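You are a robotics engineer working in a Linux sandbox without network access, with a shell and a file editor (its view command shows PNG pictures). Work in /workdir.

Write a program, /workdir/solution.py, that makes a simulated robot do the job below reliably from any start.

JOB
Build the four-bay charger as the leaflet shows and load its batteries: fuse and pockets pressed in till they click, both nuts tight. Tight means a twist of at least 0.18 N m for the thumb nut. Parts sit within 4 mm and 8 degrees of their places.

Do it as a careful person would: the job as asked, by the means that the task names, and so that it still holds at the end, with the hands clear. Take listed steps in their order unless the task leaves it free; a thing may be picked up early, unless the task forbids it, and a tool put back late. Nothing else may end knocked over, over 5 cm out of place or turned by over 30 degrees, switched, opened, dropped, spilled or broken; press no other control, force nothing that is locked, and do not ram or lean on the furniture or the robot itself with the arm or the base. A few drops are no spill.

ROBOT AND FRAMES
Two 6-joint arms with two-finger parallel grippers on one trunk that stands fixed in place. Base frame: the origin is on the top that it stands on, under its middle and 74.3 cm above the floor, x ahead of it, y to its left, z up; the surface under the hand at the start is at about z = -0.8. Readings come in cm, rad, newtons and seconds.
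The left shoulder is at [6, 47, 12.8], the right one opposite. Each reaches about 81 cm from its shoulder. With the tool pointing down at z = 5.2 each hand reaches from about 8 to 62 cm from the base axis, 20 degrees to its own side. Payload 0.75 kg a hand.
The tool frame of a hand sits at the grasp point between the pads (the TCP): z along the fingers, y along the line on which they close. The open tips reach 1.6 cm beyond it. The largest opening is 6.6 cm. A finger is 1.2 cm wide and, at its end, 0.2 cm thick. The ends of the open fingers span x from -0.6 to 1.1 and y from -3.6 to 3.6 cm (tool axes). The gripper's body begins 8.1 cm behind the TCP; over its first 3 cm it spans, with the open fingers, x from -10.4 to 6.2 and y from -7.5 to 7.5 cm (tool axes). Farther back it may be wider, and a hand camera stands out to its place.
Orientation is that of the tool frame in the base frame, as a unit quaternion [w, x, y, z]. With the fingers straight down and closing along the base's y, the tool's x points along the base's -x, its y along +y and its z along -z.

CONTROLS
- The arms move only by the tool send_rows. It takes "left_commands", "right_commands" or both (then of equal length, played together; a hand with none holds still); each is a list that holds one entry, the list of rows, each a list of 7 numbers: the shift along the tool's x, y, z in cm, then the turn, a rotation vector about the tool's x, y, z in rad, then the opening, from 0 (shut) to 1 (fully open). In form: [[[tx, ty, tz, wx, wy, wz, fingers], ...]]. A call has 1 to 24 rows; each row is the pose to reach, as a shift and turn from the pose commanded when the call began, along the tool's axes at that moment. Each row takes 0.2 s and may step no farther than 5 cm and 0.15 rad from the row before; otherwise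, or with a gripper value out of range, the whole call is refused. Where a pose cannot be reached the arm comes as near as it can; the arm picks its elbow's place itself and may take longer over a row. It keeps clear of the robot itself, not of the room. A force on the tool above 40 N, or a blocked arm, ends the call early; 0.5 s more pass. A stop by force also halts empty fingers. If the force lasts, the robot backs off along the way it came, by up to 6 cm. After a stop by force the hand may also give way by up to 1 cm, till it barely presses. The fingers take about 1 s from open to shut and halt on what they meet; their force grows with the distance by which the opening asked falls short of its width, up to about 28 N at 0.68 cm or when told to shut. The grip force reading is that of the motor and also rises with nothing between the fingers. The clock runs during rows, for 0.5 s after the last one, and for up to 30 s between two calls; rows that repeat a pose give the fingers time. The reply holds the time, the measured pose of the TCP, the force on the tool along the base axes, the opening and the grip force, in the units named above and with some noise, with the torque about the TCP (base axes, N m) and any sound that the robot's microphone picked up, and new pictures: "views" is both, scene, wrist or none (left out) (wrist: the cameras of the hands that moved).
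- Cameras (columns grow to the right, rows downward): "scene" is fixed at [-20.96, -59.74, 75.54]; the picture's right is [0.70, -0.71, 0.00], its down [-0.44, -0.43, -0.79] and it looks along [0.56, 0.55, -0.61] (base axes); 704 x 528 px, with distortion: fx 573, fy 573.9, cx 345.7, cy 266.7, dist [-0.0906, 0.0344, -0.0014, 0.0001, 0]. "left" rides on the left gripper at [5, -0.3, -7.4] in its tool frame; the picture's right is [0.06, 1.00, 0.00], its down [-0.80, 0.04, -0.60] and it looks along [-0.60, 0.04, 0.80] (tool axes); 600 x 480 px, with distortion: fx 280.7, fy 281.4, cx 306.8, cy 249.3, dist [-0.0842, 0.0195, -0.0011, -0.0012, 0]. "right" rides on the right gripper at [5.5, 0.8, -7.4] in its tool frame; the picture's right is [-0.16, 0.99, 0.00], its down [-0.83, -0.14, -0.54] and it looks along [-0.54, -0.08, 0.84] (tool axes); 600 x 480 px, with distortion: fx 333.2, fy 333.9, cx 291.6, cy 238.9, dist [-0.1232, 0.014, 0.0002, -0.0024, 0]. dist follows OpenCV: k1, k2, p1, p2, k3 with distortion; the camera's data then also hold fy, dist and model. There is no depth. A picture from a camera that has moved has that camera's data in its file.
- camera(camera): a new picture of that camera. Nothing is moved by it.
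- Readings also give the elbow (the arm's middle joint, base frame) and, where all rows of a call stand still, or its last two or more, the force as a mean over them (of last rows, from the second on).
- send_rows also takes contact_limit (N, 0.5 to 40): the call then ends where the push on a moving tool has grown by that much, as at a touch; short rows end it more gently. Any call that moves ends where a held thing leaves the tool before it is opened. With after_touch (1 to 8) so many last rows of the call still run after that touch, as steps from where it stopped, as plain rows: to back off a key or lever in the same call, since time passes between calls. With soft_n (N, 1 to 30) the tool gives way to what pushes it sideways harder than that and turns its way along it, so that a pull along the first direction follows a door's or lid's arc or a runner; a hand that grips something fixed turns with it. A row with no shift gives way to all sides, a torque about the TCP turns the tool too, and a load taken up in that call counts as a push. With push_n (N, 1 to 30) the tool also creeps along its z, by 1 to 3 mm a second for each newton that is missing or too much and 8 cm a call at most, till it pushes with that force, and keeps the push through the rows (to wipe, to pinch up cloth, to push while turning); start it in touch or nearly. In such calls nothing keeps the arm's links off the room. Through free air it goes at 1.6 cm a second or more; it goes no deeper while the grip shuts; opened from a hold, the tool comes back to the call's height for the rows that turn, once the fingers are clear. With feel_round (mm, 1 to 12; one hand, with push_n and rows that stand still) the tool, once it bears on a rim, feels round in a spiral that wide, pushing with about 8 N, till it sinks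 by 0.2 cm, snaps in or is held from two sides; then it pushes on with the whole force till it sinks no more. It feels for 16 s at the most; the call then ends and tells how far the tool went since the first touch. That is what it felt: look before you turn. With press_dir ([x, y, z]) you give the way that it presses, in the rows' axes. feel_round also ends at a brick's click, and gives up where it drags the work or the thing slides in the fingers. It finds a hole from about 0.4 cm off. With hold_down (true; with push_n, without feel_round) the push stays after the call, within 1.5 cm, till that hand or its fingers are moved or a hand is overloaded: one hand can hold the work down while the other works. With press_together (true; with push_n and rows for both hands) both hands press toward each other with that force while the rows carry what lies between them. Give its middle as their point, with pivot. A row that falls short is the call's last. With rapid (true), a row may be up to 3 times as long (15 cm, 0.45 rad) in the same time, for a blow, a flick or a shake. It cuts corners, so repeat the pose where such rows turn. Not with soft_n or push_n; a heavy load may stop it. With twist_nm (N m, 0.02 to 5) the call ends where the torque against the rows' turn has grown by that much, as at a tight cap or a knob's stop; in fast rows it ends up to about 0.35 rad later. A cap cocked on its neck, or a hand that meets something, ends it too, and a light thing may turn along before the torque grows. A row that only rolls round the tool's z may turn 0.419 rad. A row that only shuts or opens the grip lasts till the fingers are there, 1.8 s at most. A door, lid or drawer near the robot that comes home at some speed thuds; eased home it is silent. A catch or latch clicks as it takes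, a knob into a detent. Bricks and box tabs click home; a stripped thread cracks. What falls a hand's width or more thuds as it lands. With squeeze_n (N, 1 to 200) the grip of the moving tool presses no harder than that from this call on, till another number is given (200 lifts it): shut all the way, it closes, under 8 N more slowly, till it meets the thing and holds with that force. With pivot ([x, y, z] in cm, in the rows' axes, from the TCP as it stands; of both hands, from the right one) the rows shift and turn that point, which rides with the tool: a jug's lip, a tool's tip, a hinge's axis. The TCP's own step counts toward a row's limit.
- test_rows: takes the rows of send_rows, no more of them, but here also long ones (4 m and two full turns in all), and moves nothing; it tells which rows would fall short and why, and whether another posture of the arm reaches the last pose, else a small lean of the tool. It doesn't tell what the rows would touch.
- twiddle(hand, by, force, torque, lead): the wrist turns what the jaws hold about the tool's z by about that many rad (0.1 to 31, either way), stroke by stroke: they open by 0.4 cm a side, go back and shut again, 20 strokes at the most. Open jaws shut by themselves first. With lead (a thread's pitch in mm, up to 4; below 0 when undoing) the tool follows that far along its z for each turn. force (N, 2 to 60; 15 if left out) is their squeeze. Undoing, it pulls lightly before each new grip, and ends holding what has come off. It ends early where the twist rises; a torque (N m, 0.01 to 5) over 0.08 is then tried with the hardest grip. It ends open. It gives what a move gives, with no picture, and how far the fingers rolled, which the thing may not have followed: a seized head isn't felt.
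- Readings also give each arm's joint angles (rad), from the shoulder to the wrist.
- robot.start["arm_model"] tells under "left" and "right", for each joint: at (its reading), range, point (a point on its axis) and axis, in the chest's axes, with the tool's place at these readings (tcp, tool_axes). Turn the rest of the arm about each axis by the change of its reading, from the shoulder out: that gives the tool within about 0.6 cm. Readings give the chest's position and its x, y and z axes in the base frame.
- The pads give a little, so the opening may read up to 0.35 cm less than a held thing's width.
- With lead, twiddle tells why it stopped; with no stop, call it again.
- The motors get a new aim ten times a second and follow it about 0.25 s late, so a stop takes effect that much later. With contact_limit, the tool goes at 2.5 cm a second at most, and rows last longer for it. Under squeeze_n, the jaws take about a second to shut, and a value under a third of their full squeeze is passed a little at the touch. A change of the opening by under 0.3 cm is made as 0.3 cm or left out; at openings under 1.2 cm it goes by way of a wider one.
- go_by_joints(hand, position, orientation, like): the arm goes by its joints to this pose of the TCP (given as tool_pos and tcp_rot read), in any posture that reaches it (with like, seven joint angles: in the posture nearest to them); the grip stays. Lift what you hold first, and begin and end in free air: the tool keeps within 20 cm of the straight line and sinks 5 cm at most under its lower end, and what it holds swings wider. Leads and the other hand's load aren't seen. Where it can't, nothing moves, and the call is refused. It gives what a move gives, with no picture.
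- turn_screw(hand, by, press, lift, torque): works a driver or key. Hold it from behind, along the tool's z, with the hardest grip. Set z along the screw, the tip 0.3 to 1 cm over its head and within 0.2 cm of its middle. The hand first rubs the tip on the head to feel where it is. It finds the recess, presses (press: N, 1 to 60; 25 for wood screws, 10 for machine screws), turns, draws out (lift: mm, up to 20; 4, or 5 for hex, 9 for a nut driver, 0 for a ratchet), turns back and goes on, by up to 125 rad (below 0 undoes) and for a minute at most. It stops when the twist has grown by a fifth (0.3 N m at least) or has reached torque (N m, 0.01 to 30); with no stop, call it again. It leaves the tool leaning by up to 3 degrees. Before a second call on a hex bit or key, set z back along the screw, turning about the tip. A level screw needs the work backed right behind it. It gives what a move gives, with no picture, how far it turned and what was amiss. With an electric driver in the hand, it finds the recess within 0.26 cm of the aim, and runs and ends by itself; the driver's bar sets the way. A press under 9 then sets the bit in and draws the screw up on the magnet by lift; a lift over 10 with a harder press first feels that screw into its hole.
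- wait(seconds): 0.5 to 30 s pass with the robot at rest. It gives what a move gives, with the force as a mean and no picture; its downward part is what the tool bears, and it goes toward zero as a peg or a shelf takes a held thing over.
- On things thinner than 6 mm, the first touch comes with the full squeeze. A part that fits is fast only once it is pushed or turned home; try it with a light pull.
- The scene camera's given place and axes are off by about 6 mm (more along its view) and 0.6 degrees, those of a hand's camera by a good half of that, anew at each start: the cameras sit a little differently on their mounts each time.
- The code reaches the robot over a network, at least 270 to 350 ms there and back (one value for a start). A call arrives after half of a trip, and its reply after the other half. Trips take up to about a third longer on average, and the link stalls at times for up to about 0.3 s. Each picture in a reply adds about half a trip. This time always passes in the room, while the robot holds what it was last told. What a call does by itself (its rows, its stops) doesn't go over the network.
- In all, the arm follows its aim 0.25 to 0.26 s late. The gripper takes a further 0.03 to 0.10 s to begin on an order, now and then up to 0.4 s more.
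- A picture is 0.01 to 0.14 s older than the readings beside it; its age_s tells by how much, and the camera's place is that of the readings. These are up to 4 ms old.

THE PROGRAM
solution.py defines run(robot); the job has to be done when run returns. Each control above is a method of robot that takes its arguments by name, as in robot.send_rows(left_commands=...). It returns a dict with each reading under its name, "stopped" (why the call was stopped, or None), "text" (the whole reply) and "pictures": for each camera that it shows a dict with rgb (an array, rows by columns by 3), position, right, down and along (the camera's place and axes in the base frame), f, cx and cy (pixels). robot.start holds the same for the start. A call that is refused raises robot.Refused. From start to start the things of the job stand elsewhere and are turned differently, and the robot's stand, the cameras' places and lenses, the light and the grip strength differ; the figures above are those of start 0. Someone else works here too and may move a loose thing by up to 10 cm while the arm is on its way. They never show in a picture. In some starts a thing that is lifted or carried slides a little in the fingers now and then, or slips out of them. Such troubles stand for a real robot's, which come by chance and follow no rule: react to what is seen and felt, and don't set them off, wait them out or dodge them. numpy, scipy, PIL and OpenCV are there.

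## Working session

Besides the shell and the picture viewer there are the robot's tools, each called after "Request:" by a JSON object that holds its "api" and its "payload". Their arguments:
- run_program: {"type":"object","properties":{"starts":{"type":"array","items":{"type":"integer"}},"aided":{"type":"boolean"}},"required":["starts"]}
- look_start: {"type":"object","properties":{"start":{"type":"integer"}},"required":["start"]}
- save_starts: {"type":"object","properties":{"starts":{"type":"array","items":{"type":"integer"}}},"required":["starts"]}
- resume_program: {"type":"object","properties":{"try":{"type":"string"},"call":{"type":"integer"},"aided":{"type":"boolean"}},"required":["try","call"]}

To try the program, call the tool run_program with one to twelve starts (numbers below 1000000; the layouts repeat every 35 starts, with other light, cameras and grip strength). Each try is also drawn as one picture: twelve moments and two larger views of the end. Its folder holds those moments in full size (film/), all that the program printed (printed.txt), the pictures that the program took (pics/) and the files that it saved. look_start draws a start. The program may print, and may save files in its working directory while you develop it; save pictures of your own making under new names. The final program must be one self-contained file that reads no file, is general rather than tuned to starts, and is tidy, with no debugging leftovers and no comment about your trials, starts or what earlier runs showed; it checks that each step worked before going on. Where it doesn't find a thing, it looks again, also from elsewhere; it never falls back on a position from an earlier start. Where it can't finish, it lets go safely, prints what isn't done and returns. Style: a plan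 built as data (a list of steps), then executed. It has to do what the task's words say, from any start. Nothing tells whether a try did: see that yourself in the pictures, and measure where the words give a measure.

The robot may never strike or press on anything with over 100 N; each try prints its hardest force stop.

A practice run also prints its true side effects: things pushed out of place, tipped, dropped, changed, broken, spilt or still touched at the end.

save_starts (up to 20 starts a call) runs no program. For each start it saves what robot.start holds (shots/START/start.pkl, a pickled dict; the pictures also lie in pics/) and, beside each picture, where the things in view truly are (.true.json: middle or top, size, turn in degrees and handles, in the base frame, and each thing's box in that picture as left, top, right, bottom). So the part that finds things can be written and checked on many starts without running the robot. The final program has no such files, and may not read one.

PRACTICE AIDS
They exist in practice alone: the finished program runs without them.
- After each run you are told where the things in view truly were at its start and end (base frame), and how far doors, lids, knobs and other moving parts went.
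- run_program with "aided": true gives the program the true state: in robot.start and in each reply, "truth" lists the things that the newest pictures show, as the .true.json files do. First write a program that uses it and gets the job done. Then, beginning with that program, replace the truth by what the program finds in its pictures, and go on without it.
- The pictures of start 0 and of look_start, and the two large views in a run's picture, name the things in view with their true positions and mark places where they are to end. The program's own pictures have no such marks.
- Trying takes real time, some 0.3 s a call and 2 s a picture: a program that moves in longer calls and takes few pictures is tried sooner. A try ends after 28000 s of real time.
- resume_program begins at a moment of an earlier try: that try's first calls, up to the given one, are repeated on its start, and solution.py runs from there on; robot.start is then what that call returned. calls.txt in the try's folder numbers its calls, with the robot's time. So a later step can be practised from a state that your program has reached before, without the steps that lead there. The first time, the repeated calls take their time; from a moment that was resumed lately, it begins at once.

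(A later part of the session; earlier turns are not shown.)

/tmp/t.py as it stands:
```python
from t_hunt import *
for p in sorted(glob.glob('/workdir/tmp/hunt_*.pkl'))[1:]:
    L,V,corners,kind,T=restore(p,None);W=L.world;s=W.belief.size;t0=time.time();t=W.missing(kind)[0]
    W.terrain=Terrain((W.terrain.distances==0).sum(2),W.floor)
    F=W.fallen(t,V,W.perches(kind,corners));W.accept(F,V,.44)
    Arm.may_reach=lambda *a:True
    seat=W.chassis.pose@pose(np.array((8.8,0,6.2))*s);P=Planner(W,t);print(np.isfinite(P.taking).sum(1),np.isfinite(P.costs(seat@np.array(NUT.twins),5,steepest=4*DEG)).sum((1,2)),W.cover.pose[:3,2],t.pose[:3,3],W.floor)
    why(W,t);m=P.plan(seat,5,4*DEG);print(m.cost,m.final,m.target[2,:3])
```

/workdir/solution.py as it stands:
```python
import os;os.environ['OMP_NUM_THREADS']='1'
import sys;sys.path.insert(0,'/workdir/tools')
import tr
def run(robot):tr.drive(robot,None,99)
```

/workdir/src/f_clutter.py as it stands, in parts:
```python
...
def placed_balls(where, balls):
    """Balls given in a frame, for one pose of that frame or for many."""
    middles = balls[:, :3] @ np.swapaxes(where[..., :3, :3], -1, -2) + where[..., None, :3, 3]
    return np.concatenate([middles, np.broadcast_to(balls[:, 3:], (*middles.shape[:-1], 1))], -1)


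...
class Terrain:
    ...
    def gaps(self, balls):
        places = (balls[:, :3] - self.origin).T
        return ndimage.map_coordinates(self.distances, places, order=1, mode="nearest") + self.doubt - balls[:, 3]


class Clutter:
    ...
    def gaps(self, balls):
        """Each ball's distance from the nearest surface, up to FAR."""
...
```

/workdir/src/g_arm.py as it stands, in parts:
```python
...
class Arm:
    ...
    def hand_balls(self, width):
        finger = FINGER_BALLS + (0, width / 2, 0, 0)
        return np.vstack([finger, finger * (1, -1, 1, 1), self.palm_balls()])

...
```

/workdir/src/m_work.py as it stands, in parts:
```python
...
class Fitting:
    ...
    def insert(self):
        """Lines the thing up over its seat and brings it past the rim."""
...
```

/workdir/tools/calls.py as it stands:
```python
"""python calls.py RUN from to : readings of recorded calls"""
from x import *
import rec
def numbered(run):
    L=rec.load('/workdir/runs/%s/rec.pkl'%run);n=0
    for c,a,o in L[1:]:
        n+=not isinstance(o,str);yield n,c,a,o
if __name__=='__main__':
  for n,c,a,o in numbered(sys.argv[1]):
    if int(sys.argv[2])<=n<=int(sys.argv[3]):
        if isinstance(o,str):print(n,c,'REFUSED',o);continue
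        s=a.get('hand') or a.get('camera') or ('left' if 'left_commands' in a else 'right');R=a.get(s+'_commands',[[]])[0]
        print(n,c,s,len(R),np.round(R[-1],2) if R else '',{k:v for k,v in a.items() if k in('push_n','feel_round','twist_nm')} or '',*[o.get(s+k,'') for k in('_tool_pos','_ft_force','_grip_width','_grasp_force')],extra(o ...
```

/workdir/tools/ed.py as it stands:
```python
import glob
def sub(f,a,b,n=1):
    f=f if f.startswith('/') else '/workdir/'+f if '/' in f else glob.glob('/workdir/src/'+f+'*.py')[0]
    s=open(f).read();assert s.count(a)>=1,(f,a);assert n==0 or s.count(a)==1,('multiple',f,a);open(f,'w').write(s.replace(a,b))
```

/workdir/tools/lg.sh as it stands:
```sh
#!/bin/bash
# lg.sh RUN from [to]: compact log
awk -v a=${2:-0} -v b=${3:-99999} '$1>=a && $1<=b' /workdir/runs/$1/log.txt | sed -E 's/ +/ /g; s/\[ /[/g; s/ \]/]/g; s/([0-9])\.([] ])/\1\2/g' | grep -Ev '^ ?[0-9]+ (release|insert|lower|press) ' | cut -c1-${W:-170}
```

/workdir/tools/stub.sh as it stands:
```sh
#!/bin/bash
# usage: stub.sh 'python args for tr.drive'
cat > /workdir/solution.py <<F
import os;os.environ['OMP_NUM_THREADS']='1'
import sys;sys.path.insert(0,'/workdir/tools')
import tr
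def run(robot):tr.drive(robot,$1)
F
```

```bash
cd /workdir/tools && cat > /tmp/e.py <<'F'
from ed import sub
sub('k_','[((0, 0, z), rot(Z * k * math.pi / 6) @ X, 2.0, 5 - 2 * z) for k in range(6) for z in (2.5, 1.7)]','[((0, 0, 2.5), X, 2.0, 0), ((0, 0, 1.7), X, 2.0, 1.5), ((0, 0, 1.75), Z, 3.5, 3)]')
sub('k_','[((0, 0, 0.8), rot(Z * k * math.pi / 6) @ X, 2.33, 0) for k in range(6)]','[((0, 0, 0.8), X, 2.33, 0), ((0, 0, 0.8), Z, 1.6, 3)]')
sub('k_','''        clear = [own.gaps(placed_balls(grip, arm.hand_balls(width + 0.8))).min() > 0.1 for grip, width, _ in found]
        self.poses, self.widths, self.costs = (np.array(column)[clear] for column in zip(*found))
''','''        found = [(twin @ grip, width, cost) for grip, width, cost in found
                 if own.gaps(placed_balls(grip, arm.hand_balls(width + 0.8))).min() > 0.1
                 for twin in kind.twins[:6 if kind.round else 1]]
        self.poses, self.widths, self.costs = (np.array(column) for column in zip(*found))
''')
F
python - < /tmp/e.py; sed -i 's/why(W,t);//' /tmp/t.py; time OMP_NUM_THREADS=1 python - < /tmp/t.py
```

```text
[63  0] [  0 132] [ 0. -0.  1.] [31.06 10.56  0.62] -0.48788337158218065
11.264283510256675 False [0. 0. 1.]
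[49 61] [  0 132] [-0.01  0.    1.  ] [13.32  1.53  0.8 ] -0.613767521107419
inf True [0.   0.01 1.  ]
real	0m26.651s
user	0m25.628s
sys	0m0.603s
```

```bash
cd /workdir/tools && cat > /tmp/e.py <<'F'
from ed import sub
sub('k_','((0, 0, 0.8), X, 2.33, 0), ','((0, 0, 0.8), X, 2.33, 0), ((0, 0, 1.15), X, 2.33, 1.5), ')
sub('k_','''                      min(sole.max(0).min(), -sole.min(0).max()) / height))''','''                      max(min(sole.max(0).min(), -sole.min(0).max()) / height, 0.17 * kind.round)))''')
F
python - < /tmp/e.py; time OMP_NUM_THREADS=1 python - < /tmp/t.py; ./stub.sh "None,99,0.5"; cd /tmp && python -c "
import sys;sys.path.insert(0,'/workdir/tools');import tr"; cat /workdir/tools/fake.py | head -40
```

```text
[79  0] [  0 264] [ 0. -0.  1.] [31.06 10.56  0.62] -0.48788337158218065
10.282020766879288 False [0. 0. 1.]
[57 74] [  0 264] [-0.01  0.    1.  ] [13.32  1.53  0.8 ] -0.613767521107419
29.997066236008706 False [1. 0. 0.]
"""kinematic stand-in for the robot: catches coding errors before a real try"""
from dev import *
class Fake:
    class Refused(Exception):pass
    def __init__(s,n):
        s.start=pickle.load(open(f'/workdir/shots/{n}/start.pkl','rb'));s.o=dict(s.start,stopped=None,text='')
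        s.start['truth']=json.load(open(glob.glob(f'/workdir/shots/{n}/pics/*scene.true.json')[0]))['things']
        s.ch={k:Chain(s.start['arm_model'][k],np.array([0,0,12.8])) for k in('left','right')}
        s.T={k:c.tool(np.array(s.o[k+'_joint angles'])[Chain.MOVING]*c.signs) for k,c in s.ch.items()};s.rows=0;s.calls=0
    def set(s,k,T):
        s.T[k]=T;s.o[k+'_joint angles']=np.insert(s.ch[k].solve(T)*s.ch[k].signs,2,0);s.calls+=1;return dict(s.o,pictures={})
    def go_by_joints(s,hand,position,orientation,like=None): return s.set(hand,pose(position,Rotation.from_quat(np.roll(orientation,-1)).as_matrix()))
    def send_rows(s,**a):
        k='left' if 'left_commands' in a else 'right';R=a[k+'_commands'][0];P=[np.eye(4)]+[nudge(np.array(r)) for r in R];s.rows+=len(R)
        for p,q in zip(P,P[1:]):
            d=between(p,q);assert norm(d[:3])<5 and norm(d[3:])<.15,d
        s.o[k+'_grip_width']=R[-1][6]*6.6
        return s.set(k,s.T[k]@P[-1])
    def camera(s,camera): return dict(s.o)
if __name__=='__main__':
    import runpy;os.chdir('/workdir/tmp');f=Fake(int(sys.argv[1]));runpy.run_path('/workdir/solution.py')['run'](f);print(f.calls,f.rows)
real	0m34.820s
user	0m33.700s
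sys	0m0.865s
```

Request:
{"api": "run_program", "payload": {"starts": [5,6,7,8], "aided": true}}

```text
start 5: the program ran to its end; ended at 1914 s after 794 calls; force stops 0; side effects: none; picture: runs/036_start5/film.png
truly, at the start (base frame, cm): charger chassis middle [29.7, -0.2, 3.1], turned -86.0 degrees; power supply middle [12.8, 5.3, 1.2], turned 87.0 degrees; circuit card middle [48.5, 11.1, 2.1], turned 69.0 degrees; circuit card middle [47.2, 7.9, 2.1], turned 69.0 degrees; circuit card middle [45.9, 4.6, 2.1], turned 69.0 degrees; circuit card middle [44.6, 1.3, 2.1], turned 69.0 degrees; cooling fan middle [16.2, -22.2, 1.5], turned 8.0 degrees; capacitor middle [57.6, -22.5, 1.2], turned -20.0 degrees; charger cover middle [47.6, 38.6, 3.3], turned -149.0 degrees; training pack middle [29.2, -35.3, 3.7], turned 114.0 degrees; training pack middle [33.3, -33.5, 3.7], turned 114.0 degrees; training pack middle [37.3, -31.6, 3.7], turned 114.0 degrees; training pack middle [41.4, -29.8, 3.7], turned 114.0 degrees; fuse middle [22.6, -31.1, 0.0], turned -98.0 degrees; thumb nut middle [13.2, -2.0, 0.3], turned 148.0 degrees; thumb nut middle [46.2, -22.6, 0.3], turned -83.0 degrees
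truly, at the end (base frame, cm): charger chassis middle [29.7, -0.1, 3.1], turned -86.0 degrees; power supply middle [33.1, 2.8, 2.0], turned 94.0 degrees; circuit card middle [25.9, 5.4, 2.3], turned 95.0 degrees; circuit card middle [26.2, 2.3, 2.3], turned 94.0 degrees; circuit card middle [26.4, -0.8, 2.3], turned 94.0 degrees; circuit card middle [29.2, -6.5, 1.4], turned -18.0 degrees; cooling fan middle [33.6, -3.7, 2.3], turned -86.0 degrees; capacitor middle [34.2, -6.5, 2.0], turned -80.0 degrees; charger cover middle [47.6, 38.6, 3.3], turned -149.0 degrees; training pack middle [29.2, -35.3, 3.7], turned 114.0 degrees; training pack middle [33.3, -33.5, 3.7], turned 114.0 degrees; training pack middle [37.3, -31.6, 3.7], turned 114.0 degrees; training pack middle [41.4, -29.8, 3.7], turned 114.0 degrees; fuse middle [16.2, -10.5, 0.9], turned -131.0 degrees; thumb nut middle [13.2, -2.0, 0.3], turned 148.0 degrees; thumb nut middle [46.2, -22.6, 0.3], turned -83.0 degrees
11 One view is left out: the left arm finds no clear way.
184 The card: it slipped in the fingers.
289 The card: no grip brings it to its seat.
GAVE UP at step 3 the card could not be fitted
505 The power supply: it slipped in the fingers.
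694 The fuse: it came down on the rim.
GAVE UP at step 7 the fuse could not be fitted
cpu 295

start 6: the program ran to its end; ended at 3198 s after 1513 calls; force stops 2, the hardest at 42 N; side effects: none; picture: runs/036_start6/film.png
truly, at the start (base frame, cm): charger chassis middle [20.0, 23.6, 2.8], turned -154.0 degrees; power supply middle [37.6, 48.4, 0.9], turned 79.0 degrees; circuit card middle [47.2, 24.2, 1.8], turned 57.0 degrees; circuit card middle [45.3, 21.2, 1.8], turned 57.0 degrees; circuit card middle [43.4, 18.2, 1.8], turned 57.0 degrees; circuit card middle [41.5, 15.2, 1.8], turned 57.0 degrees; cooling fan middle [29.0, 38.9, 1.2], turned -95.0 degrees; capacitor middle [37.6, 33.1, 0.9], turned 167.0 degrees; charger cover middle [52.0, 51.5, 3.0], turned -112.0 degrees; training pack middle [18.2, -6.6, 3.4], turned 56.0 degrees; training pack middle [21.9, -9.2, 3.4], turned 56.0 degrees; training pack middle [25.7, -11.8, 3.4], turned 56.0 degrees; training pack middle [29.5, -14.3, 3.4], turned 56.0 degrees; fuse middle [48.5, 0.3, -0.4], turned -128.0 degrees; thumb nut middle [26.3, 11.6, 0.0], turned -12.0 degrees; thumb nut middle [32.8, 13.1, 0.0], turned 28.0 degrees
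truly, at the end (base frame, cm): charger chassis middle [21.9, 24.8, 2.8], turned -155.0 degrees; charger cover middle [22.0, 24.7, 3.8], turned 25.0 degrees; training pack middle [27.7, 22.3, 9.2], turned -154.0 degrees; training pack middle [23.7, 30.7, 9.2], turned -154.0 degrees; training pack middle [20.4, 18.8, 9.2], turned -154.0 degrees; training pack middle [16.5, 27.2, 9.2], turned -154.0 degrees; fuse middle [27.3, 0.4, -0.4], turned 161.0 degrees; thumb nut middle [29.8, 28.5, 6.0], turned -16.0 degrees; thumb nut middle [14.1, 21.0, 6.0], turned -137.0 degrees; battery pocket middle [20.4, 18.8, 6.1], turned -155.0 degrees; battery pocket middle [23.7, 30.7, 6.1], turned 25.0 degrees; battery pocket middle [16.4, 27.2, 6.1], turned 26.0 degrees; battery pocket middle [27.7, 22.3, 6.1], turned 26.0 degrees; leaflet middle [53.8, -49.8, 12.2], turned -100.0 degrees; insulator middle [39.9, -36.6, 0.2], turned -142.0 degrees; copper sleeve middle [20.1, -37.9, 1.7], turned -109.0 degrees
164 The card: it slipped in the fingers.
235 The power supply: it slipped in the fingers.
314 The capacitor: it slipped in the fingers.
364 The capacitor: it came down on the rim.
393 The fan: it slipped in the fingers.
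GAVE UP at step 7 the fuse could not be fitted
727 The nut: it slipped in the fingers.
763 The nut: it came down on the rim.
785 The nut: the work is not where it was.
908 The nut: it slipped in the fingers.
943 The nut: it is not where it was.
GAVE UP at step 10 the nut could not be fitted
1364 The pack: it slipped in the fingers.
DONE
cpu 385

start 7: the program ran to its end; ended at 2305 s after 969 calls; force stops 5, the hardest at 42 N; side effects: none; picture: runs/036_start7/film.png
truly, at the start (base frame, cm): charger chassis middle [26.8, 13.8, 2.9], turned -84.0 degrees; power supply middle [30.3, -6.0, 1.0], turned -137.0 degrees; circuit card middle [40.1, 26.4, 1.8], turned 81.0 degrees; circuit card middle [39.6, 23.0, 1.8], turned 81.0 degrees; circuit card middle [39.1, 19.7, 1.8], turned 81.0 degrees; circuit card middle [39.6, 17.4, 1.8], turned -95.0 degrees; cooling fan middle [48.0, -11.7, 1.3], turned 168.0 degrees; capacitor middle [38.5, 5.9, 1.0], turned 24.0 degrees; charger cover middle [34.9, 55.8, 3.0], turned -76.0 degrees; training pack middle [27.1, -24.1, 3.4], turned 90.0 degrees; training pack middle [31.4, -24.1, 3.4], turned 90.0 degrees; training pack middle [35.7, -24.1, 3.4], turned 90.0 degrees; training pack middle [40.1, -24.1, 3.4], turned 90.0 degrees; fuse middle [40.3, 1.9, -0.2], turned -92.0 degrees; thumb nut middle [41.8, -11.0, 0.1], turned -115.0 degrees; thumb nut middle [23.3, 0.5, 0.1], turned -137.0 degrees
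truly, at the end (base frame, cm): charger chassis middle [27.3, 13.3, 2.9], turned 55.0 degrees; power supply middle [22.9, 13.0, 1.7], turned 55.0 degrees; circuit card middle [26.7, 6.8, 2.0], turned 55.0 degrees; circuit card middle [28.5, 9.2, 2.0], turned 55.0 degrees; circuit card middle [21.8, 22.8, -0.2], turned -120.0 degrees; circuit card middle [30.2, 11.7, 2.0], turned 55.0 degrees; cooling fan middle [26.6, 18.3, 2.0], turned 55.0 degrees; capacitor middle [27.9, 20.7, 1.8], turned 70.0 degrees; charger cover middle [11.3, -11.7, 3.0], turned -136.0 degrees; training pack middle [27.1, -24.1, 3.4], turned 90.0 degrees; training pack middle [31.4, -24.1, 3.4], turned 90.0 degrees; training pack middle [35.7, -24.1, 3.4], turned 90.0 degrees; training pack middle [40.1, -24.1, 3.4], turned 90.0 degrees; fuse middle [33.7, 16.6, 1.7], turned 57.0 degrees; thumb nut middle [41.8, -11.0, 0.1], turned -115.0 degrees; thumb nut middle [23.3, 0.5, 0.1], turned -137.0 degrees
198 The card: it slipped in the fingers.
274 The card: no grip brings it to its seat.
GAVE UP at step 3 the card could not be fitted
491 The capacitor: it slipped in the fingers.
564 The fan: it slipped in the fingers.
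850 The cover: it came down on the rim.
GAVE UP at step 8 the cover could not be fitted
cpu 285

start 8: the program ran to its end; ended at 2154 s after 1022 calls; force stops 3, the hardest at 40 N; side effects: gang cover is still touched; picture: runs/036_start8/film.png
truly, at the start (base frame, cm): charger chassis middle [19.4, -6.0, 2.5], turned 59.0 degrees; power supply middle [18.6, 30.0, 0.6], turned -85.0 degrees; circuit card middle [50.3, 6.5, 1.5], turned 74.0 degrees; circuit card middle [49.3, 3.2, 1.5], turned 74.0 degrees; circuit card middle [48.4, -0.1, 1.5], turned 74.0 degrees; circuit card middle [47.4, -3.4, 1.5], turned 74.0 degrees; cooling fan middle [11.1, -32.8, 0.9], turned 97.0 degrees; capacitor middle [39.0, -20.9, 0.7], turned 15.0 degrees; charger cover middle [46.1, 25.3, 2.7], turned -93.0 degrees; training pack middle [34.0, -36.5, 3.1], turned 92.0 degrees; training pack middle [38.4, -36.3, 3.1], turned 92.0 degrees; training pack middle [42.9, -36.2, 3.1], turned 92.0 degrees; training pack middle [47.3, -36.0, 3.1], turned 92.0 degrees; fuse middle [26.1, -45.4, -0.6], turned 71.0 degrees; thumb nut middle [48.7, -19.7, -0.2], turned 132.0 degrees; battery pocket middle [28.9, 29.3, 0.1], turned -25.0 degrees
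truly, at the end (base frame, cm): charger chassis middle [28.5, 5.9, 2.5], turned 47.0 degrees; power supply middle [24.1, 6.4, 1.4], turned 47.0 degrees; cooling fan middle [28.5, 11.1, 1.7], turned 47.0 degrees; capacitor middle [30.1, 13.3, 1.4], turned 136.0 degrees; charger cover middle [28.5, 5.9, 3.5], turned 47.0 degrees; training pack middle [34.0, -36.5, 3.1], turned 92.0 degrees; training pack middle [38.4, -36.3, 3.1], turned 92.0 degrees; training pack middle [42.9, -36.2, 3.1], turned 92.0 degrees; training pack middle [47.3, -36.0, 3.1], turned 92.0 degrees; thumb nut middle [34.2, 12.1, 5.7], turned -115.0 degrees; battery pocket middle [28.9, 29.3, 0.1], turned -25.0 degrees; battery pocket middle [40.6, -13.0, 0.1], turned -107.0 degrees; battery pocket middle [43.0, 24.3, 0.6], turned -108.0 degrees; battery pocket middle [19.1, 13.9, 0.1], turned 62.0 degrees; card holder middle [48.7, 1.1, -0.2], turned -106.0 degrees; loading coil middle [40.7, -52.4, 1.7], turned 99.0 degrees
119 The card: it came down on the rim.
242 The card: it slipped in the fingers.
300 The power supply: it slipped in the fingers.
366 The capacitor: it slipped in the fingers.
429 The fan: it slipped in the fingers.
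605 The cover: it is not where it was.
662 The nut: it slipped in the fingers.
926 The nut: the fingers did not get hold of it.
955 The nut: the left arm was held up on its way (stopped in row 5 (left hand): the force on the tool passed its limit at 40 N (the readings are from after the stop); the commanded pose is now the measured one).
959 The nut: the left arm was held up on its way (stopped in row 11 (left hand): the force on the tool passed its limit at 40 N (the readings are from after the stop); the commanded pose is now the measured one).
963 The nut: it slipped in the fingers.
1013 The nut: the left arm was held up on its way (stopped in row 5 (left hand): the force on the tool passed its limit at 40 N (the readings are from after the stop); the commanded pose is now the measured one).
GAVE UP at step 10 the nut could not be fitted
1016 While tidying up: it slipped in the fingers.
1020 While tidying up: it is not to be seen in the fingers.
cpu 225
```

```bash
cd /workdir/tools; ev(){ W=${W:-150} ./lg.sh $1 $2 $3 | grep -Ev ' (sight .* ok|settle|roll) ' ; }; ev 036_start5 170 330; echo ....; ev 036_start5 655 800
```

```text
 172 check [0.3 -0.1 0.2 0 0.4 -0.5] F[1 -1 -3] w2.37
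 172 STEP 3
 172 CARRY card left final from [44 1] tilt 15 15 w0.78 cost 4.2
 178 grasp [1.2 0 1.2 0 0.1 -0] w0.67
 182 DROP card [28 -4 5]
 184 !! The card: it slipped in the fingers.
 202 search 0.64 [29 -7 1] [-1 -0.3 -0.1] T[-6 -3 -2] t93 | 0.63 [29 -7 1] [1 0.3 -0.1] T[-6 -3 -1] t93
 259 search 0.65 [29 -7 1] [1 0.3 -0.1] T[-6 -3 -2] t93 | 0.65 [29 -7 1] [1 0.3 -0.1] T[-6 -3 -2] t93
 273 search 0.66 [29 -7 1] [-1 -0.3 -0.1] T[-7 -3 -2] t93 | 0.66 [29 -7 1] [-1 -0.3 -0.1] T[-7 -3 -2] t93
 289 search 0.62 [29 -7 1] [1 0.3 -0.1] T[-5 -2 0] t93 | 0.62 [29 -7 1] [0.9 0.3 -0.1] T[-5 -2 0] t93
 289 !! The card: no grip brings it to its seat.
 290 !! The card: no grip brings it to its seat.
 306 search 0.59 [29 -7 1] [-1 -0.3 -0.1] T[-7 -4 -1] t93 | 0.59 [29 -7 1] [-1 -0.3 -0.1] T[-7 -4 -1] t93
....
 657 grasp [-0.5 0 -0.1 -0 0 0] w3.17
 665 dip 0.18 [1.8 0.7 -0.7 0.1 -0.7 0.5] F[1 -2 14] w3.17
 668 CARRY fuse right final from [14 -25] tilt 45 45 w0.82 cost 6.6
 674 grasp [0.5 0 1.2 -0 0 0] w0.76
 689 dip 1.34 [-1.7 0.3 13.5 0.4 0.1 0.3] F[-2 -6 8] w0.76
 690 dip 0.30 [-1.6 0.7 13 0.5 -0.1 0.5] F[-2 -4 12] w0.76
 691 >> send_rows the right tool went since the first touch: [0.02, 0.62, -0.08]
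 692 push (8,) {'feel_round': 3} [-7.9 1.9 12.9 1 -0.8 1.5] F[0 0 -1] w0.76
 694 !! The fuse: it came down on the rim.
 696 CARRY fuse right final from [26 -7] tilt 46 44 w0.76 cost 4.3
 708 dip 1.28 [-2.4 -0.1 14 0.3 0.3 0.7] F[-2 -6 9] w0.76
 709 dip 0.30 [-2.8 1 13.5 0.5 -0.1 0.6] F[-2 -6 13] w0.76
 710 >> send_rows the right tool went since the first touch: [-0.01, -0.27, -0.01]
 711 push (8,) {'feel_round': 3} [0.2 0.9 14.1 0.5 0.6 0.1] F[0 -3 0] w0.76
 713 !! The fuse: it came down on the rim.
 715 CARRY fuse right final from [26 -7] tilt 45 47 w0.76 cost 6.0
 724 dip 1.36 [-1.1 0.7 13.6 0.5 -0 0.5] F[-2 -5 14] w0.76
 725 dip 0.30 [-1.4 0.1 13.2 0.5 -0 0.6] F[-1 0 13] w0.76
 726 >> send_rows the right tool went since the first touch: [0.01, -0.23, -0.02]
 727 push (8,) {'feel_round': 3} [1.5 0.4 13.6 0.7 0 -0.1] F[0 -4 -1] w0.76
 729 !! The fuse: it came down on the rim.
 731 CARRY fuse right final from [26 -7] tilt 45 47 w0.76 cost 9.0
 741 dip 1.39 [-1.3 1 13.4 0.3 0.2 0.2] F[-2 -1 8] w0.76
 742 dip 0.30 [-1.9 0.5 13.6 0.6 -0.1 0.6] F[-3 -6 13] w0.76
 743 >> send_rows the right tool went since the first touch: [0.02, -0.38, -0.01]
 744 push (8,) {'feel_round': 3} [2.5 0.1 12.9 0.7 -0.1 -0.1] F[0 1 2] w0.76
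 746 !! The fuse: it came down on the rim.
 748 CARRY fuse right final from [26 -8] tilt 44 43 w0.76 cost 8.7
 759 dip 1.38 [-1.1 -0.2 13.7 0.5 0.3 0.1] F[-2 -6 9] w0.76
 760 dip 0.30 [-1.1 0.3 13.3 0.6 -0.2 0.4] F[-2 -7 12] w0.76
 761 >> send_rows the right tool went since the first touch: [-0.01, -0.3, -0.02]
 762 push (8,) {'feel_round': 3} [2.2 -0.7 13.2 0.8 0.2 0.1] F[0 -3 0] w0.76
 764 !! The fuse: it came down on the rim.
 766 CARRY fuse right final from [26 -8] tilt 43 43 w0.76 cost 10.3
 777 dip 1.59 [-1.8 1.3 13.7 0.5 0.1 0.4] F[-3 -6 10] w0.76
 778 dip 0.30 [-2.5 1.7 13.5 0.8 -0.2 0.5] F[-3 -5 14] w0.76
 779 >> send_rows the right tool went since the first touch: [0.07, -0.51, -0.01]
 780 push (8,) {'feel_round': 3} [2.9 1.8 13.2 0.7 0 -0.2] F[0 -2 0] w0.76
 782 !! The fuse: it came down on the rim.
 789 dip 0.36 [-0.6 -2.4 -1.1 -0.5 0.2 -0.1] F[-2 -4 13] w0.76
```

View /workdir/runs/036_start7/film.png

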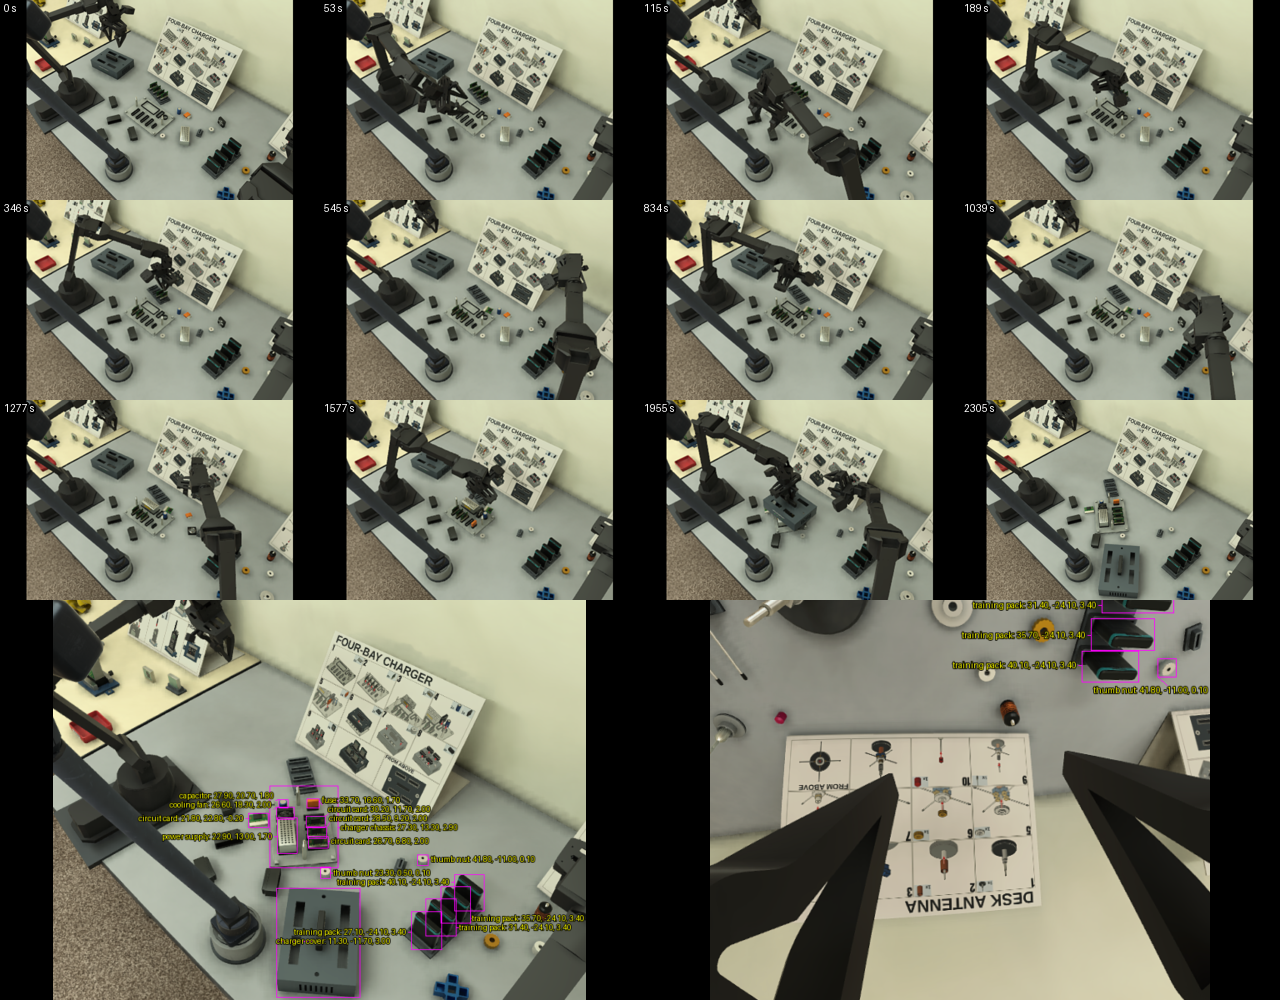

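```bash
cd /workdir/tools && cat > ev.sh <<'F'
#!/bin/bash
# events only: ev.sh RUN from to
W=${W:-150} ./lg.sh $1 $2 $3 | grep -Ev ' (sight .* ok|settle|roll) '
F
chmod +x ev.sh; ./ev.sh 036_start7 195 220; echo ...; W=125 ./lg.sh 036_start7 826 872; python calls.py 036_start7 843 849 | cut -c1-190
```

```text
 196 DROP card [37 16 6]
 198 !! The card: it slipped in the fingers.
 215 search 0.68 [36 10 -0] [1 0.2 -0.1] T[8 -1 -2] t95 | 0.68 [36 10 -0] [1 0.2 -0.1] T[7 -1 -2] t95
...
 827 sight l chassis FAIL 0.00 n0 s0.0 [0 0 0 0 0 0] T[9 -6 -10] t0
 827 sight l cover ok 0.77 n274 s0.6 [-0.4 -0 -0 -0.1 -0.2 0.2] T[8 0 -2] t1
 830 sight r chassis FAIL 0.12 n80 s1.4 [0 0 0 0 0 0] T[9 -6 -10] t0
 830 sight r cover ok 0.58 n441 s1.2 [-0.4 -0.2 0.2 -0.1 0.4 0.1] T[8 -1 -1] t1
 839 settle 8 0.050
 841 sight l chassis FAIL 0.00 n0 s0.0 [0 0 0 0 0 0] T[9 -6 -10] t0
 841 sight r chassis FAIL 0.18 n46 s1.0 [0 0 0 0 0 0] T[9 -6 -10] t0
 841 sight r cover ok 0.69 n381 s6.8 [-3 -1 0 -1 3.2 0] T[8 -1 -2] t1
 841 sight l cover ok 0.79 n250 s3.5 [-0.3 -0.7 0.3 -0.5 0.1 -0.1] T[7 -1 -1] t1
 844 settle 3 0.047
 845 >> send_rows stopped in row 11 (left hand): the force on the tool passed its limit at 40 N (the readings are from after 
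 845 dip 2.38 [7.1 3.4 29 1 -2.4 0.3] F[1 0 6] w1.31
 846 dip 0.30 [7.2 3.2 29 1 -2.4 0.2] F[-2 5 10] w1.30
 847 >> send_rows the left tool went since the first touch: [-0.07, 0.28, 0.01]
 848 push (8,) {'feel_round': 3} [4.7 2.6 28.9 0.6 -2.4 0.6] F[0 0 2] w1.28
 850 sight l chassis FAIL 0.00 n0 s0.0 [0 0 0 0 0 0] T[9 -6 -10] t0
 850 sight r chassis FAIL 0.20 n43 s0.3 [0 0 0 0 0 0] T[9 -6 -10] t0
 850 sight r cover ok 0.71 n381 s2.9 [-3.3 -0.9 3 -0.9 2.8 0.1] T[7 -1 -1] t0
 850 sight l cover ok 0.77 n261 s1.3 [0.6 0 0.3 0 -0.1 -0.1] T[8 -1 -1] t0
 850 !! The cover: it came down on the rim.
 852 sight l cover ok 0.77 n247 s1.6 [0.3 0.7 0 0.6 0.1 0] T[8 -1 -1] t1
 852 CARRY cover left final from [28 14] tilt 6 7 w1.27 cost 2.0
 857 sight l chassis FAIL 0.00 n0 s0.0 [0 0 0 0 0 0] T[9 -6 -10] t0
 857 sight l cover ok 0.80 n249 s1.0 [0 -0.3 0 -0.2 0 0.1] T[7 0 -2] t1
 861 sight r chassis FAIL 0.19 n262 s1.5 [0 0 0 0 0 0] T[9 -6 -10] t0
 861 sight r cover ok 0.70 n353 s1.6 [-0.1 -0.3 0.9 -0.4 0.1 -0.2] T[8 0 -1] t1
 866 settle 4 0.022
 868 sight l chassis FAIL 0.00 n0 s0.0 [0 0 0 0 0 0] T[9 -6 -10] t0
 868 sight r chassis FAIL 0.27 n126 s1.7 [0 0 0 0 0 0] T[9 -6 -10] t0
 868 sight r cover ok 0.54 n387 s2.7 [-2.9 -0 0.8 -0 3 -0.1] T[8 0 0] t2
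 868 sight l cover ok 0.65 n249 s4.2 [0 -0.7 -1.9 -0.6 0.5 0.1] T[8 -1 -1] t2
 871 settle 3 0.051
 872 >> send_rows stopped in row 10 (left hand): the force on the tool passed its limit at 40 N (the readings are from after 
 872 dip 2.31 [5.6 1.7 31.3 1 -2.4 -0] F[1 0 5] w1.27
843 send_rows left 9 [-0.12  0.02  0.11 -0.   -0.   -0.    0.  ]  [27.19, 14.72, 10.2] [3.8, -5.9, 12.3] 1.29 32.8 
844 send_rows left 9 [-0.04  0.03  0.03 -0.   -0.    0.    0.  ]  [27.14, 14.8, 10.17] [0.7, -3.3, 14.1] 1.29 32.8 
845 send_rows left 11 [-0.53  0.25  3.13 -0.04 -0.07 -0.    0.  ]  [27.27, 14.5, 9.92] [0.7, 0.5, 5.7] 1.31 33.3 stopped in row 11 (left hand): the force on the tool passed its limit at 40 N
846 send_rows left 3 [-0.12  0.04  0.76 -0.01 -0.02 -0.    0.  ]  [27.28, 14.5, 9.92] [-2.0, 4.9, 10.1] 1.3 33.3 
847 send_rows left 6 [0. 0. 0. 0. 0. 0. 0.] {'push_n': 8, 'feel_round': 3} [27.2, 14.76, 9.93] [-6.5, 4.9, 10.6] 1.28 32.5 the left tool went since the first touch: [-0.07, 0.28, 0.01]
848 go_by_joints left 0   [27.21, 14.77, 9.92] [0.5, -0.4, 1.6] 1.28 32.5 
849 camera right 0       
```

```bash
cd /workdir/tools && W=130 ./ev.sh 036_start6 440 720 | cut -c1-120 | head -24; echo ...; W=130 ./ev.sh 036_start6 722 800; echo ...;  W=130 ./ev.sh 036_start6 900 1060 | head -30
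```

```text
 441 dip 0.25 [-1.5 -0.4 0.4 -0.2 -0.1 -0.2] F[-1 3 6] w3.83
 444 CARRY fan left via [34 41] from [25 -0] tilt 37 52 w3.95 cost 10.8
 450 dip 0.16 
 451 grasp [-0.2 0 -2.2 -0 0.4 -0] w3.83
 459 dip 0.26 [2.7 0.3 1.6 -0 -0.7 -0.1] F[-3 0 14] w3.83
 462 CARRY fan left final from [34 42] tilt 0 0 w3.95 cost 2.9
 468 grasp [-1.1 0 1.4 0 -0.2 -0] w3.83
 485 dip 1.27 [0.4 1.1 8 -0 -0.2 -0.1] F[-2 3 5] w3.83
 486 dip 0.30 [0.3 -0.4 4.1 -0.8 -0.2 -0.2] F[0 0 2] w3.83
 494 check [-0.5 -0.1 -0.5 -0.1 0.5 -0] F[0 -1 -4] w5.94
 494 STEP 7
 494 CARRY fuse left via [25 0] from [47 -1] tilt 15 15 w3.34 cost 24.0
 500 dip 0.31 
 501 grasp [-3.8 0 -1.9 -0 -0.3 -0] w3.24
 509 dip 0.22 [-0.8 -0.7 0.2 -0.1 -0 -0.3] F[0 -2 6] w3.24
 512 CARRY fuse left via [25 0] from [25 0] tilt 0 0 w3.34 cost 23.0
 517 grasp [-0.1 0 0.5 0 0.1 -0] w3.24
 524 dip 0.16 [0.3 0.6 0.3 -0.1 -0.1 -0.1] F[0 -1 5] w3.24
 527 CARRY fuse left via [25 0] from [25 0] tilt 0 0 w3.34 cost 23.0
 532 grasp [0.4 0 -0.6 0 -0.1 -0] w3.24
 539 dip 0.14 [-0.4 0.5 -0.2 -0 0.1 0.2] F[0 -1 4] w3.24
 542 CARRY fuse left via [25 0] from [25 0] tilt 0 0 w3.34 cost 23.0
 548 grasp [0.6 0 -0.1 0 0 0] w3.24
 555 dip 0.25 [0 -0.2 -0.6 0.1 -0.1 0.1] F[-1 -1 6] w3.24
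...
 722 grasp [1.3 0 -0.2 0 0.4 0] w2.19
 725 DROP nut [27 13 5]
 727 !! The nut: it slipped in the fingers.
 744 search 0.79 [27 13 -0] [0 0 1] T[-5 0 -3] t0 | 0.79 [27 13 -0] [-0 0 1] T[-5 0 -3] t0
 744 CARRY nut left final from [27 13] tilt 2 0 w2.30 cost 3.3
 750 grasp [-0.7 -0 0.5 0 0.1 -0] w2.21
 757 sight r nut FAIL 0.88 n14 s0.3 [0 0 0 0 0 0] T[-5 0 -2] t1
 759 sight l stud FAIL 0.00 n0 s0.0 [0 0 0 0 0 0] 
 761 dip 1.47 [-0.4 0.6 11.2 0.1 0.2 0.1] F[-5 3 10] w2.21
 762 dip 0.30 [-0.2 0.1 10 -0.4 0 0.1] F[-2 4 15] w2.21
 763 sight l stud FAIL 0.00 n0 s0.0 [0 0 0 0 0 0] 
 763 !! The nut: it came down on the rim.
 765 CARRY nut left via [34 46] from [27 28] tilt 4 19 w2.27 cost 5.2
 772 dip 0.24 [1.3 0.4 1.3 -0.1 -0.1 -0.3] F[-1 -2 15] w2.21
 775 CARRY nut left final from [34 46] tilt 0 0 w2.30 cost 3.3
 781 grasp [-1.1 -0 0 -0 -0.1 -0] w2.21
 785 sight l cover FAIL 0.24 n228 s1.5 [0 0 0 0 0 0] T[-28 -9 -3] t0
 785 !! The nut: the work is not where it was.
...
 903 grasp [0.7 -0 0.5 0 0.1 -0] w2.19
 906 DROP nut [26 14 7]
 908 !! The nut: it slipped in the fingers.
 924 search 0.76 [23 15 -0] [0 0 1] T[-5 1 -5] t180 | 0.76 [23 15 -0] [0 -0 1] T[-5 1 -5] t180
 924 CARRY nut left via [33 43] from [23 15] tilt 24 22 w2.30 cost 7.1
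 930 grasp [0.5 -0 -0.3 0 -0.1 -0] w2.24
 938 dip 0.10 [1.1 -0 -0.7 0.2 -0.3 0.3] F[1 1 2] w2.24
 941 CARRY nut left final from [33 43] tilt 0 0 w2.30 cost 3.3
 943 sight l nut FAIL 0.38 n227 s1.0 [0 0 0 0 0 0] 
 943 !! The nut: it is not where it was.
 959 search 0.73 [33 43 -0] [0 0 1] T[-7 2 -33] t178 | 0.73 [33 43 -0] [0 -0 1] T[-7 2 -33] t178
 959 CARRY nut left final from [33 43] tilt 2 0 w2.30 cost 3.3
 961 sight l nut FAIL 0.39 n221 s0.9 [0 0 0 0 0 0] 
 961 !! The nut: it is not where it was.
 977 search 0.78 [33 43 -0] [0.1 0 1] T[-7 2 -33] t178 | 0.77 [33 43 -0] [-0 0 1] T[-7 2 -33] t178
 977 CARRY nut left final from [33 43] tilt 3 0 w2.30 cost 3.3
 979 sight l nut FAIL 0.39 n229 s2.2 [0 0 0 0 0 0] 
 979 !! The nut: it is not where it was.
 995 search 0.79 [33 43 -0] [-0 0 1] T[-5 1 -33] t178 | 0.79 [33 43 -0] [0 0 1] T[-5 1 -32] t178
 995 CARRY nut left final from [33 43] tilt 2 0 w2.30 cost 3.3
 998 sight l nut FAIL 0.39 n221 s1.8 [0 0 0 0 0 0] 
 998 !! The nut: it is not where it was.
1014 search 0.74 [33 43 -0] [-0 0 1] T[-6 2 -31] t178 | 0.73 [33 43 -0] [-0 0 1] T[-6 2 -32] t178
1014 CARRY nut left final from [33 43] tilt 3 0 w2.30 cost 3.3
1020 grasp [1.1 -0 -0 0 0.2 -0] w2.21
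1031 sight l stud FAIL 0.00 n0 s0.0 [0 0 0 0 0 0] 
1033 dip 1.50 [-0.3 -0.4 8.5 -0.5 0.1 -0] F[-2 4 9] w2.21
1035 sight r stud FAIL 0.00 n0 s0.0 [0 0 0 0 0 0] 
1035 sight l stud FAIL 0.00 n0 s0.0 [0 0 0 0 0 0] 
```

```bash
cd /workdir/tools
W=125 ./lg.sh 036_start6 752 766; python calls.py 036_start6 760 768 | cut -c1-150; W=120 ./ev.sh 036_start6 800 895; cat > tru.py <<'F'
"""python tru.py RUN from to name [name..]: truth changes"""
from calls import *
seen=set()
for n,c,a,o in numbered(sys.argv[1]):
    if int(sys.argv[2])<=n<=int(sys.argv[3]) and not isinstance(o,str):
        for t in o.get('truth',[]):
            k=(t['name'],tuple(t['centre']),t['yaw'],t.get('tilt',0),tuple(t['foot_top_z']))
            if any(w in t['name'] for w in sys.argv[4:]) and k not in seen:seen.add(k);print(n,*k)
F
python tru.py 036_start6 752 790 nut cover; python tru.py 036_start6 925 960 nut
```

```text
 752 sight l nut ok 0.51 n292 s1.2 [0.7 0.1 0.3 1 -0.3 -0.5] T[-5 2 -2] t2
 755 sight l cover ok 0.60 n314 s2.4 [-0.2 0.2 0.2 0.1 0.2 -0] T[-5 0 -2] t0
 755 sight l stud ok 0.69 n37 s0.8 [-0 0.6 -0 0 0 0] 
 755 sight l nut ok 0.63 n292 s0.6 [-0.6 0.2 0.3 0.3 1 0.1] T[-5 0 -2] t1
 757 sight r cover ok 0.67 n408 s2.8 [0 -0 -0.3 -0.1 -0.1 0] T[-5 0 -3] t0
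 757 sight r nut FAIL 0.88 n14 s0.3 [0 0 0 0 0 0] T[-5 0 -2] t1
 758 settle 0 0.046
 759 sight l cover ok 0.55 n312 s1.3 [-0 0 0.1 0 0 0] T[-5 0 -3] t0
 759 sight l stud FAIL 0.00 n0 s0.0 [0 0 0 0 0 0] 
 759 sight l nut ok 0.62 n298 s0.3 [-0.2 0.1 0.2 -0.1 0.1 -0.1] T[-4 0 -3] t1
 760 settle 1 0.030
 761 dip 1.47 [-0.4 0.6 11.2 0.1 0.2 0.1] F[-5 3 10] w2.21
 762 dip 0.30 [-0.2 0.1 10 -0.4 0 0.1] F[-2 4 15] w2.21
 763 sight l cover ok 0.39 n304 s1.6 [-0 -0 0.1 -0 0 -0] T[-6 2 -3] t0
 763 sight l stud FAIL 0.00 n0 s0.0 [0 0 0 0 0 0] 
 763 sight l nut ok 0.63 n287 s1.0 [0.9 -0.4 0.5 -1.4 -2.7 0.1] T[-4 0 1] t5
 763 !! The nut: it came down on the rim.
 765 sight l nut ok 0.63 n275 s5.1 [-2 1 -1.2 10.5 18.5 -0.2] T[-9 3 -11] t18
 765 CARRY nut left via [34 46] from [27 28] tilt 4 19 w2.27 cost 5.2
760 send_rows left 9 [ 0.14  0.16 -0.39 -0.01  0.01 -0.    0.  ]  [27.64, 26.88, 9.16] [-0.5, 0.4, -0.8] 2.21 29.8 
761 send_rows left 7 [-0.24 -0.23  1.7   0.04 -0.04 -0.    0.  ]  [27.55, 26.97, 8.08] [-4.6, 3.0, 9.9] 2.21 30.2 
762 send_rows left 3 [-0.04 -0.04  0.3   0.01 -0.01 -0.    0.  ]  [27.54, 26.94, 7.98] [-2.4, 3.6, 14.8] 2.21 29.9 
763 camera left 0       
764 send_rows left 9 [ 0.05  0.21 -7.33 -0.02  0.03 -0.    0.  ]  [27.2, 27.1, 12.94] [1.8, -2.2, -7.6] 2.27 29.5 
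765 camera left 0       
766 send_rows right 20 [  9.03 -13.61 -58.11   1.04  -0.73  -0.48   1.  ]  [32.78, -43.44, 31.95] [4.5, 1.0, 3.6] 6.59 0.1 
767 send_rows left 24 [  5.26 -11.36   6.42  -0.07  -0.32   3.1    0.  ]  [33.6, 37.51, 8.16] [0.6, -0.4, 2.3] 2.21 29.9 
768 send_rows left 17 [-0.68  7.21  5.36 -0.15 -0.06 -2.07  0.  ]  [34.41, 45.42, 4.0] [-0.8, -0.1, 1.8] 2.21 30.0 
 802 CARRY nut left final from [33 44] tilt 19 2 w2.21 cost 3.9
 814 sight l stud FAIL 0.00 n0 s0.0 [0 0 0 0 0 0] 
 816 dip 1.52 [1 -0.4 8.4 -0.4 -0.4 0.2] F[-1 1 0] w2.21
 818 sight r stud FAIL 0.00 n0 s0.0 [0 0 0 0 0 0] 
 818 sight l stud FAIL 0.00 n0 s0.0 [0 0 0 0 0 0] 
 878 >> send_rows stopped in row 9 (left hand): the torque grew by the amount asked; the commanded pose is now the measu
 891 tighten 0.31 
 891 screw [0 0 0 0 -0 0] F[2 -1 1] w2.21
752 charger cover (20.0, 23.6, 3.8) 26.0 0 (0.0, 7.6)
752 thumb nut (27.4, 12.9, 2.9) -42.0 2 (2.1, 3.8)
752 thumb nut (33.5, 12.4, 0.0) 12.0 0 (-0.8, 0.8)
753 thumb nut (30.1, 18.9, 11.9) 167.0 6 (11.0, 12.9)
754 thumb nut (28.0, 27.2, 11.0) 41.0 1 (10.2, 11.9)
758 thumb nut (28.0, 27.3, 8.2) 41.0 1 (7.4, 9.0)
760 thumb nut (28.0, 27.2, 8.2) 41.0 1 (7.4, 9.0)
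761 thumb nut (27.9, 27.3, 7.1) 41.0 1 (6.3, 8.0)
762 thumb nut (27.9, 27.3, 7.1) 41.0 4 (6.2, 8.0)
763 charger cover (20.0, 23.6, 3.8) 25.0 0 (0.0, 7.6)
763 thumb nut (27.8, 27.3, 6.7) 41.0 5 (5.8, 7.6)
764 charger cover (20.7, 24.1, 6.4) 27.0 17 (-0.3, 13.0)
764 thumb nut (27.4, 27.5, 11.8) 43.0 17 (10.6, 13.1)
765 charger cover (22.2, 24.7, 3.8) 26.0 0 (0.0, 7.6)
765 thumb nut (27.8, 27.3, 12.8) 44.0 18 (11.6, 14.1)
767 thumb nut (33.8, 38.0, 7.2) -133.0 26 (5.8, 8.5)
768 thumb nut (34.5, 46.0, 3.1) -17.0 1 (2.3, 3.9)
769 thumb nut (34.4, 46.0, 3.1) -17.0 1 (2.3, 3.9)
770 thumb nut (34.3, 46.2, 1.0) -17.0 1 (0.2, 1.9)
771 thumb nut (34.2, 46.2, 0.0) -17.0 1 (-0.8, 0.8)
773 thumb nut (34.2, 46.2, 0.0) -18.0 1 (-0.8, 0.8)
774 thumb nut (34.2, 46.2, 0.0) -18.0 0 (-0.8, 0.8)
781 thumb nut (34.1, 46.3, 0.0) -18.0 0 (-0.8, 0.8)
782 thumb nut (34.2, 46.2, 3.0) -18.0 0 (2.2, 3.8)
783 thumb nut (34.2, 46.3, 3.0) -18.0 0 (2.2, 3.8)
784 thumb nut (27.6, 27.7, 10.8) 40.0 0 (10.0, 11.6)
785 thumb nut (27.6, 27.7, 10.9) 40.0 0 (10.1, 11.7)
786 thumb nut (27.5, 27.7, 16.8) 40.0 0 (16.0, 17.6)
788 thumb nut (32.9, 44.1, 29.8) 98.0 19 (28.6, 31.0)
789 thumb nut (32.9, 44.2, 29.8) 98.0 19 (28.6, 31.1)
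925 thumb nut (30.1, 28.6, 6.0) -15.0 0 (5.2, 6.8)
925 thumb nut (24.0, 15.3, 0.0) 101.0 180 (-0.8, 0.8)
930 thumb nut (24.4, 15.5, 0.0) 99.0 180 (-0.8, 0.8)
931 thumb nut (24.4, 15.4, 3.0) 99.0 180 (2.2, 3.8)
933 thumb nut (34.2, 20.2, 10.1) 121.0 165 (9.0, 11.2)
934 thumb nut (33.4, 42.8, 3.0) 170.0 178 (2.1, 3.8)
935 thumb nut (33.4, 42.8, 2.9) 170.0 178 (2.1, 3.8)
936 thumb nut (33.2, 42.9, 1.3) 171.0 180 (0.5, 2.1)
937 thumb nut (33.3, 42.9, 0.2) 171.0 179 (-0.6, 1.0)
938 thumb nut (33.3, 42.9, 0.1) 172.0 179 (-0.7, 0.9)
939 thumb nut (33.2, 42.9, 0.1) 172.0 179 (-0.7, 0.9)
```

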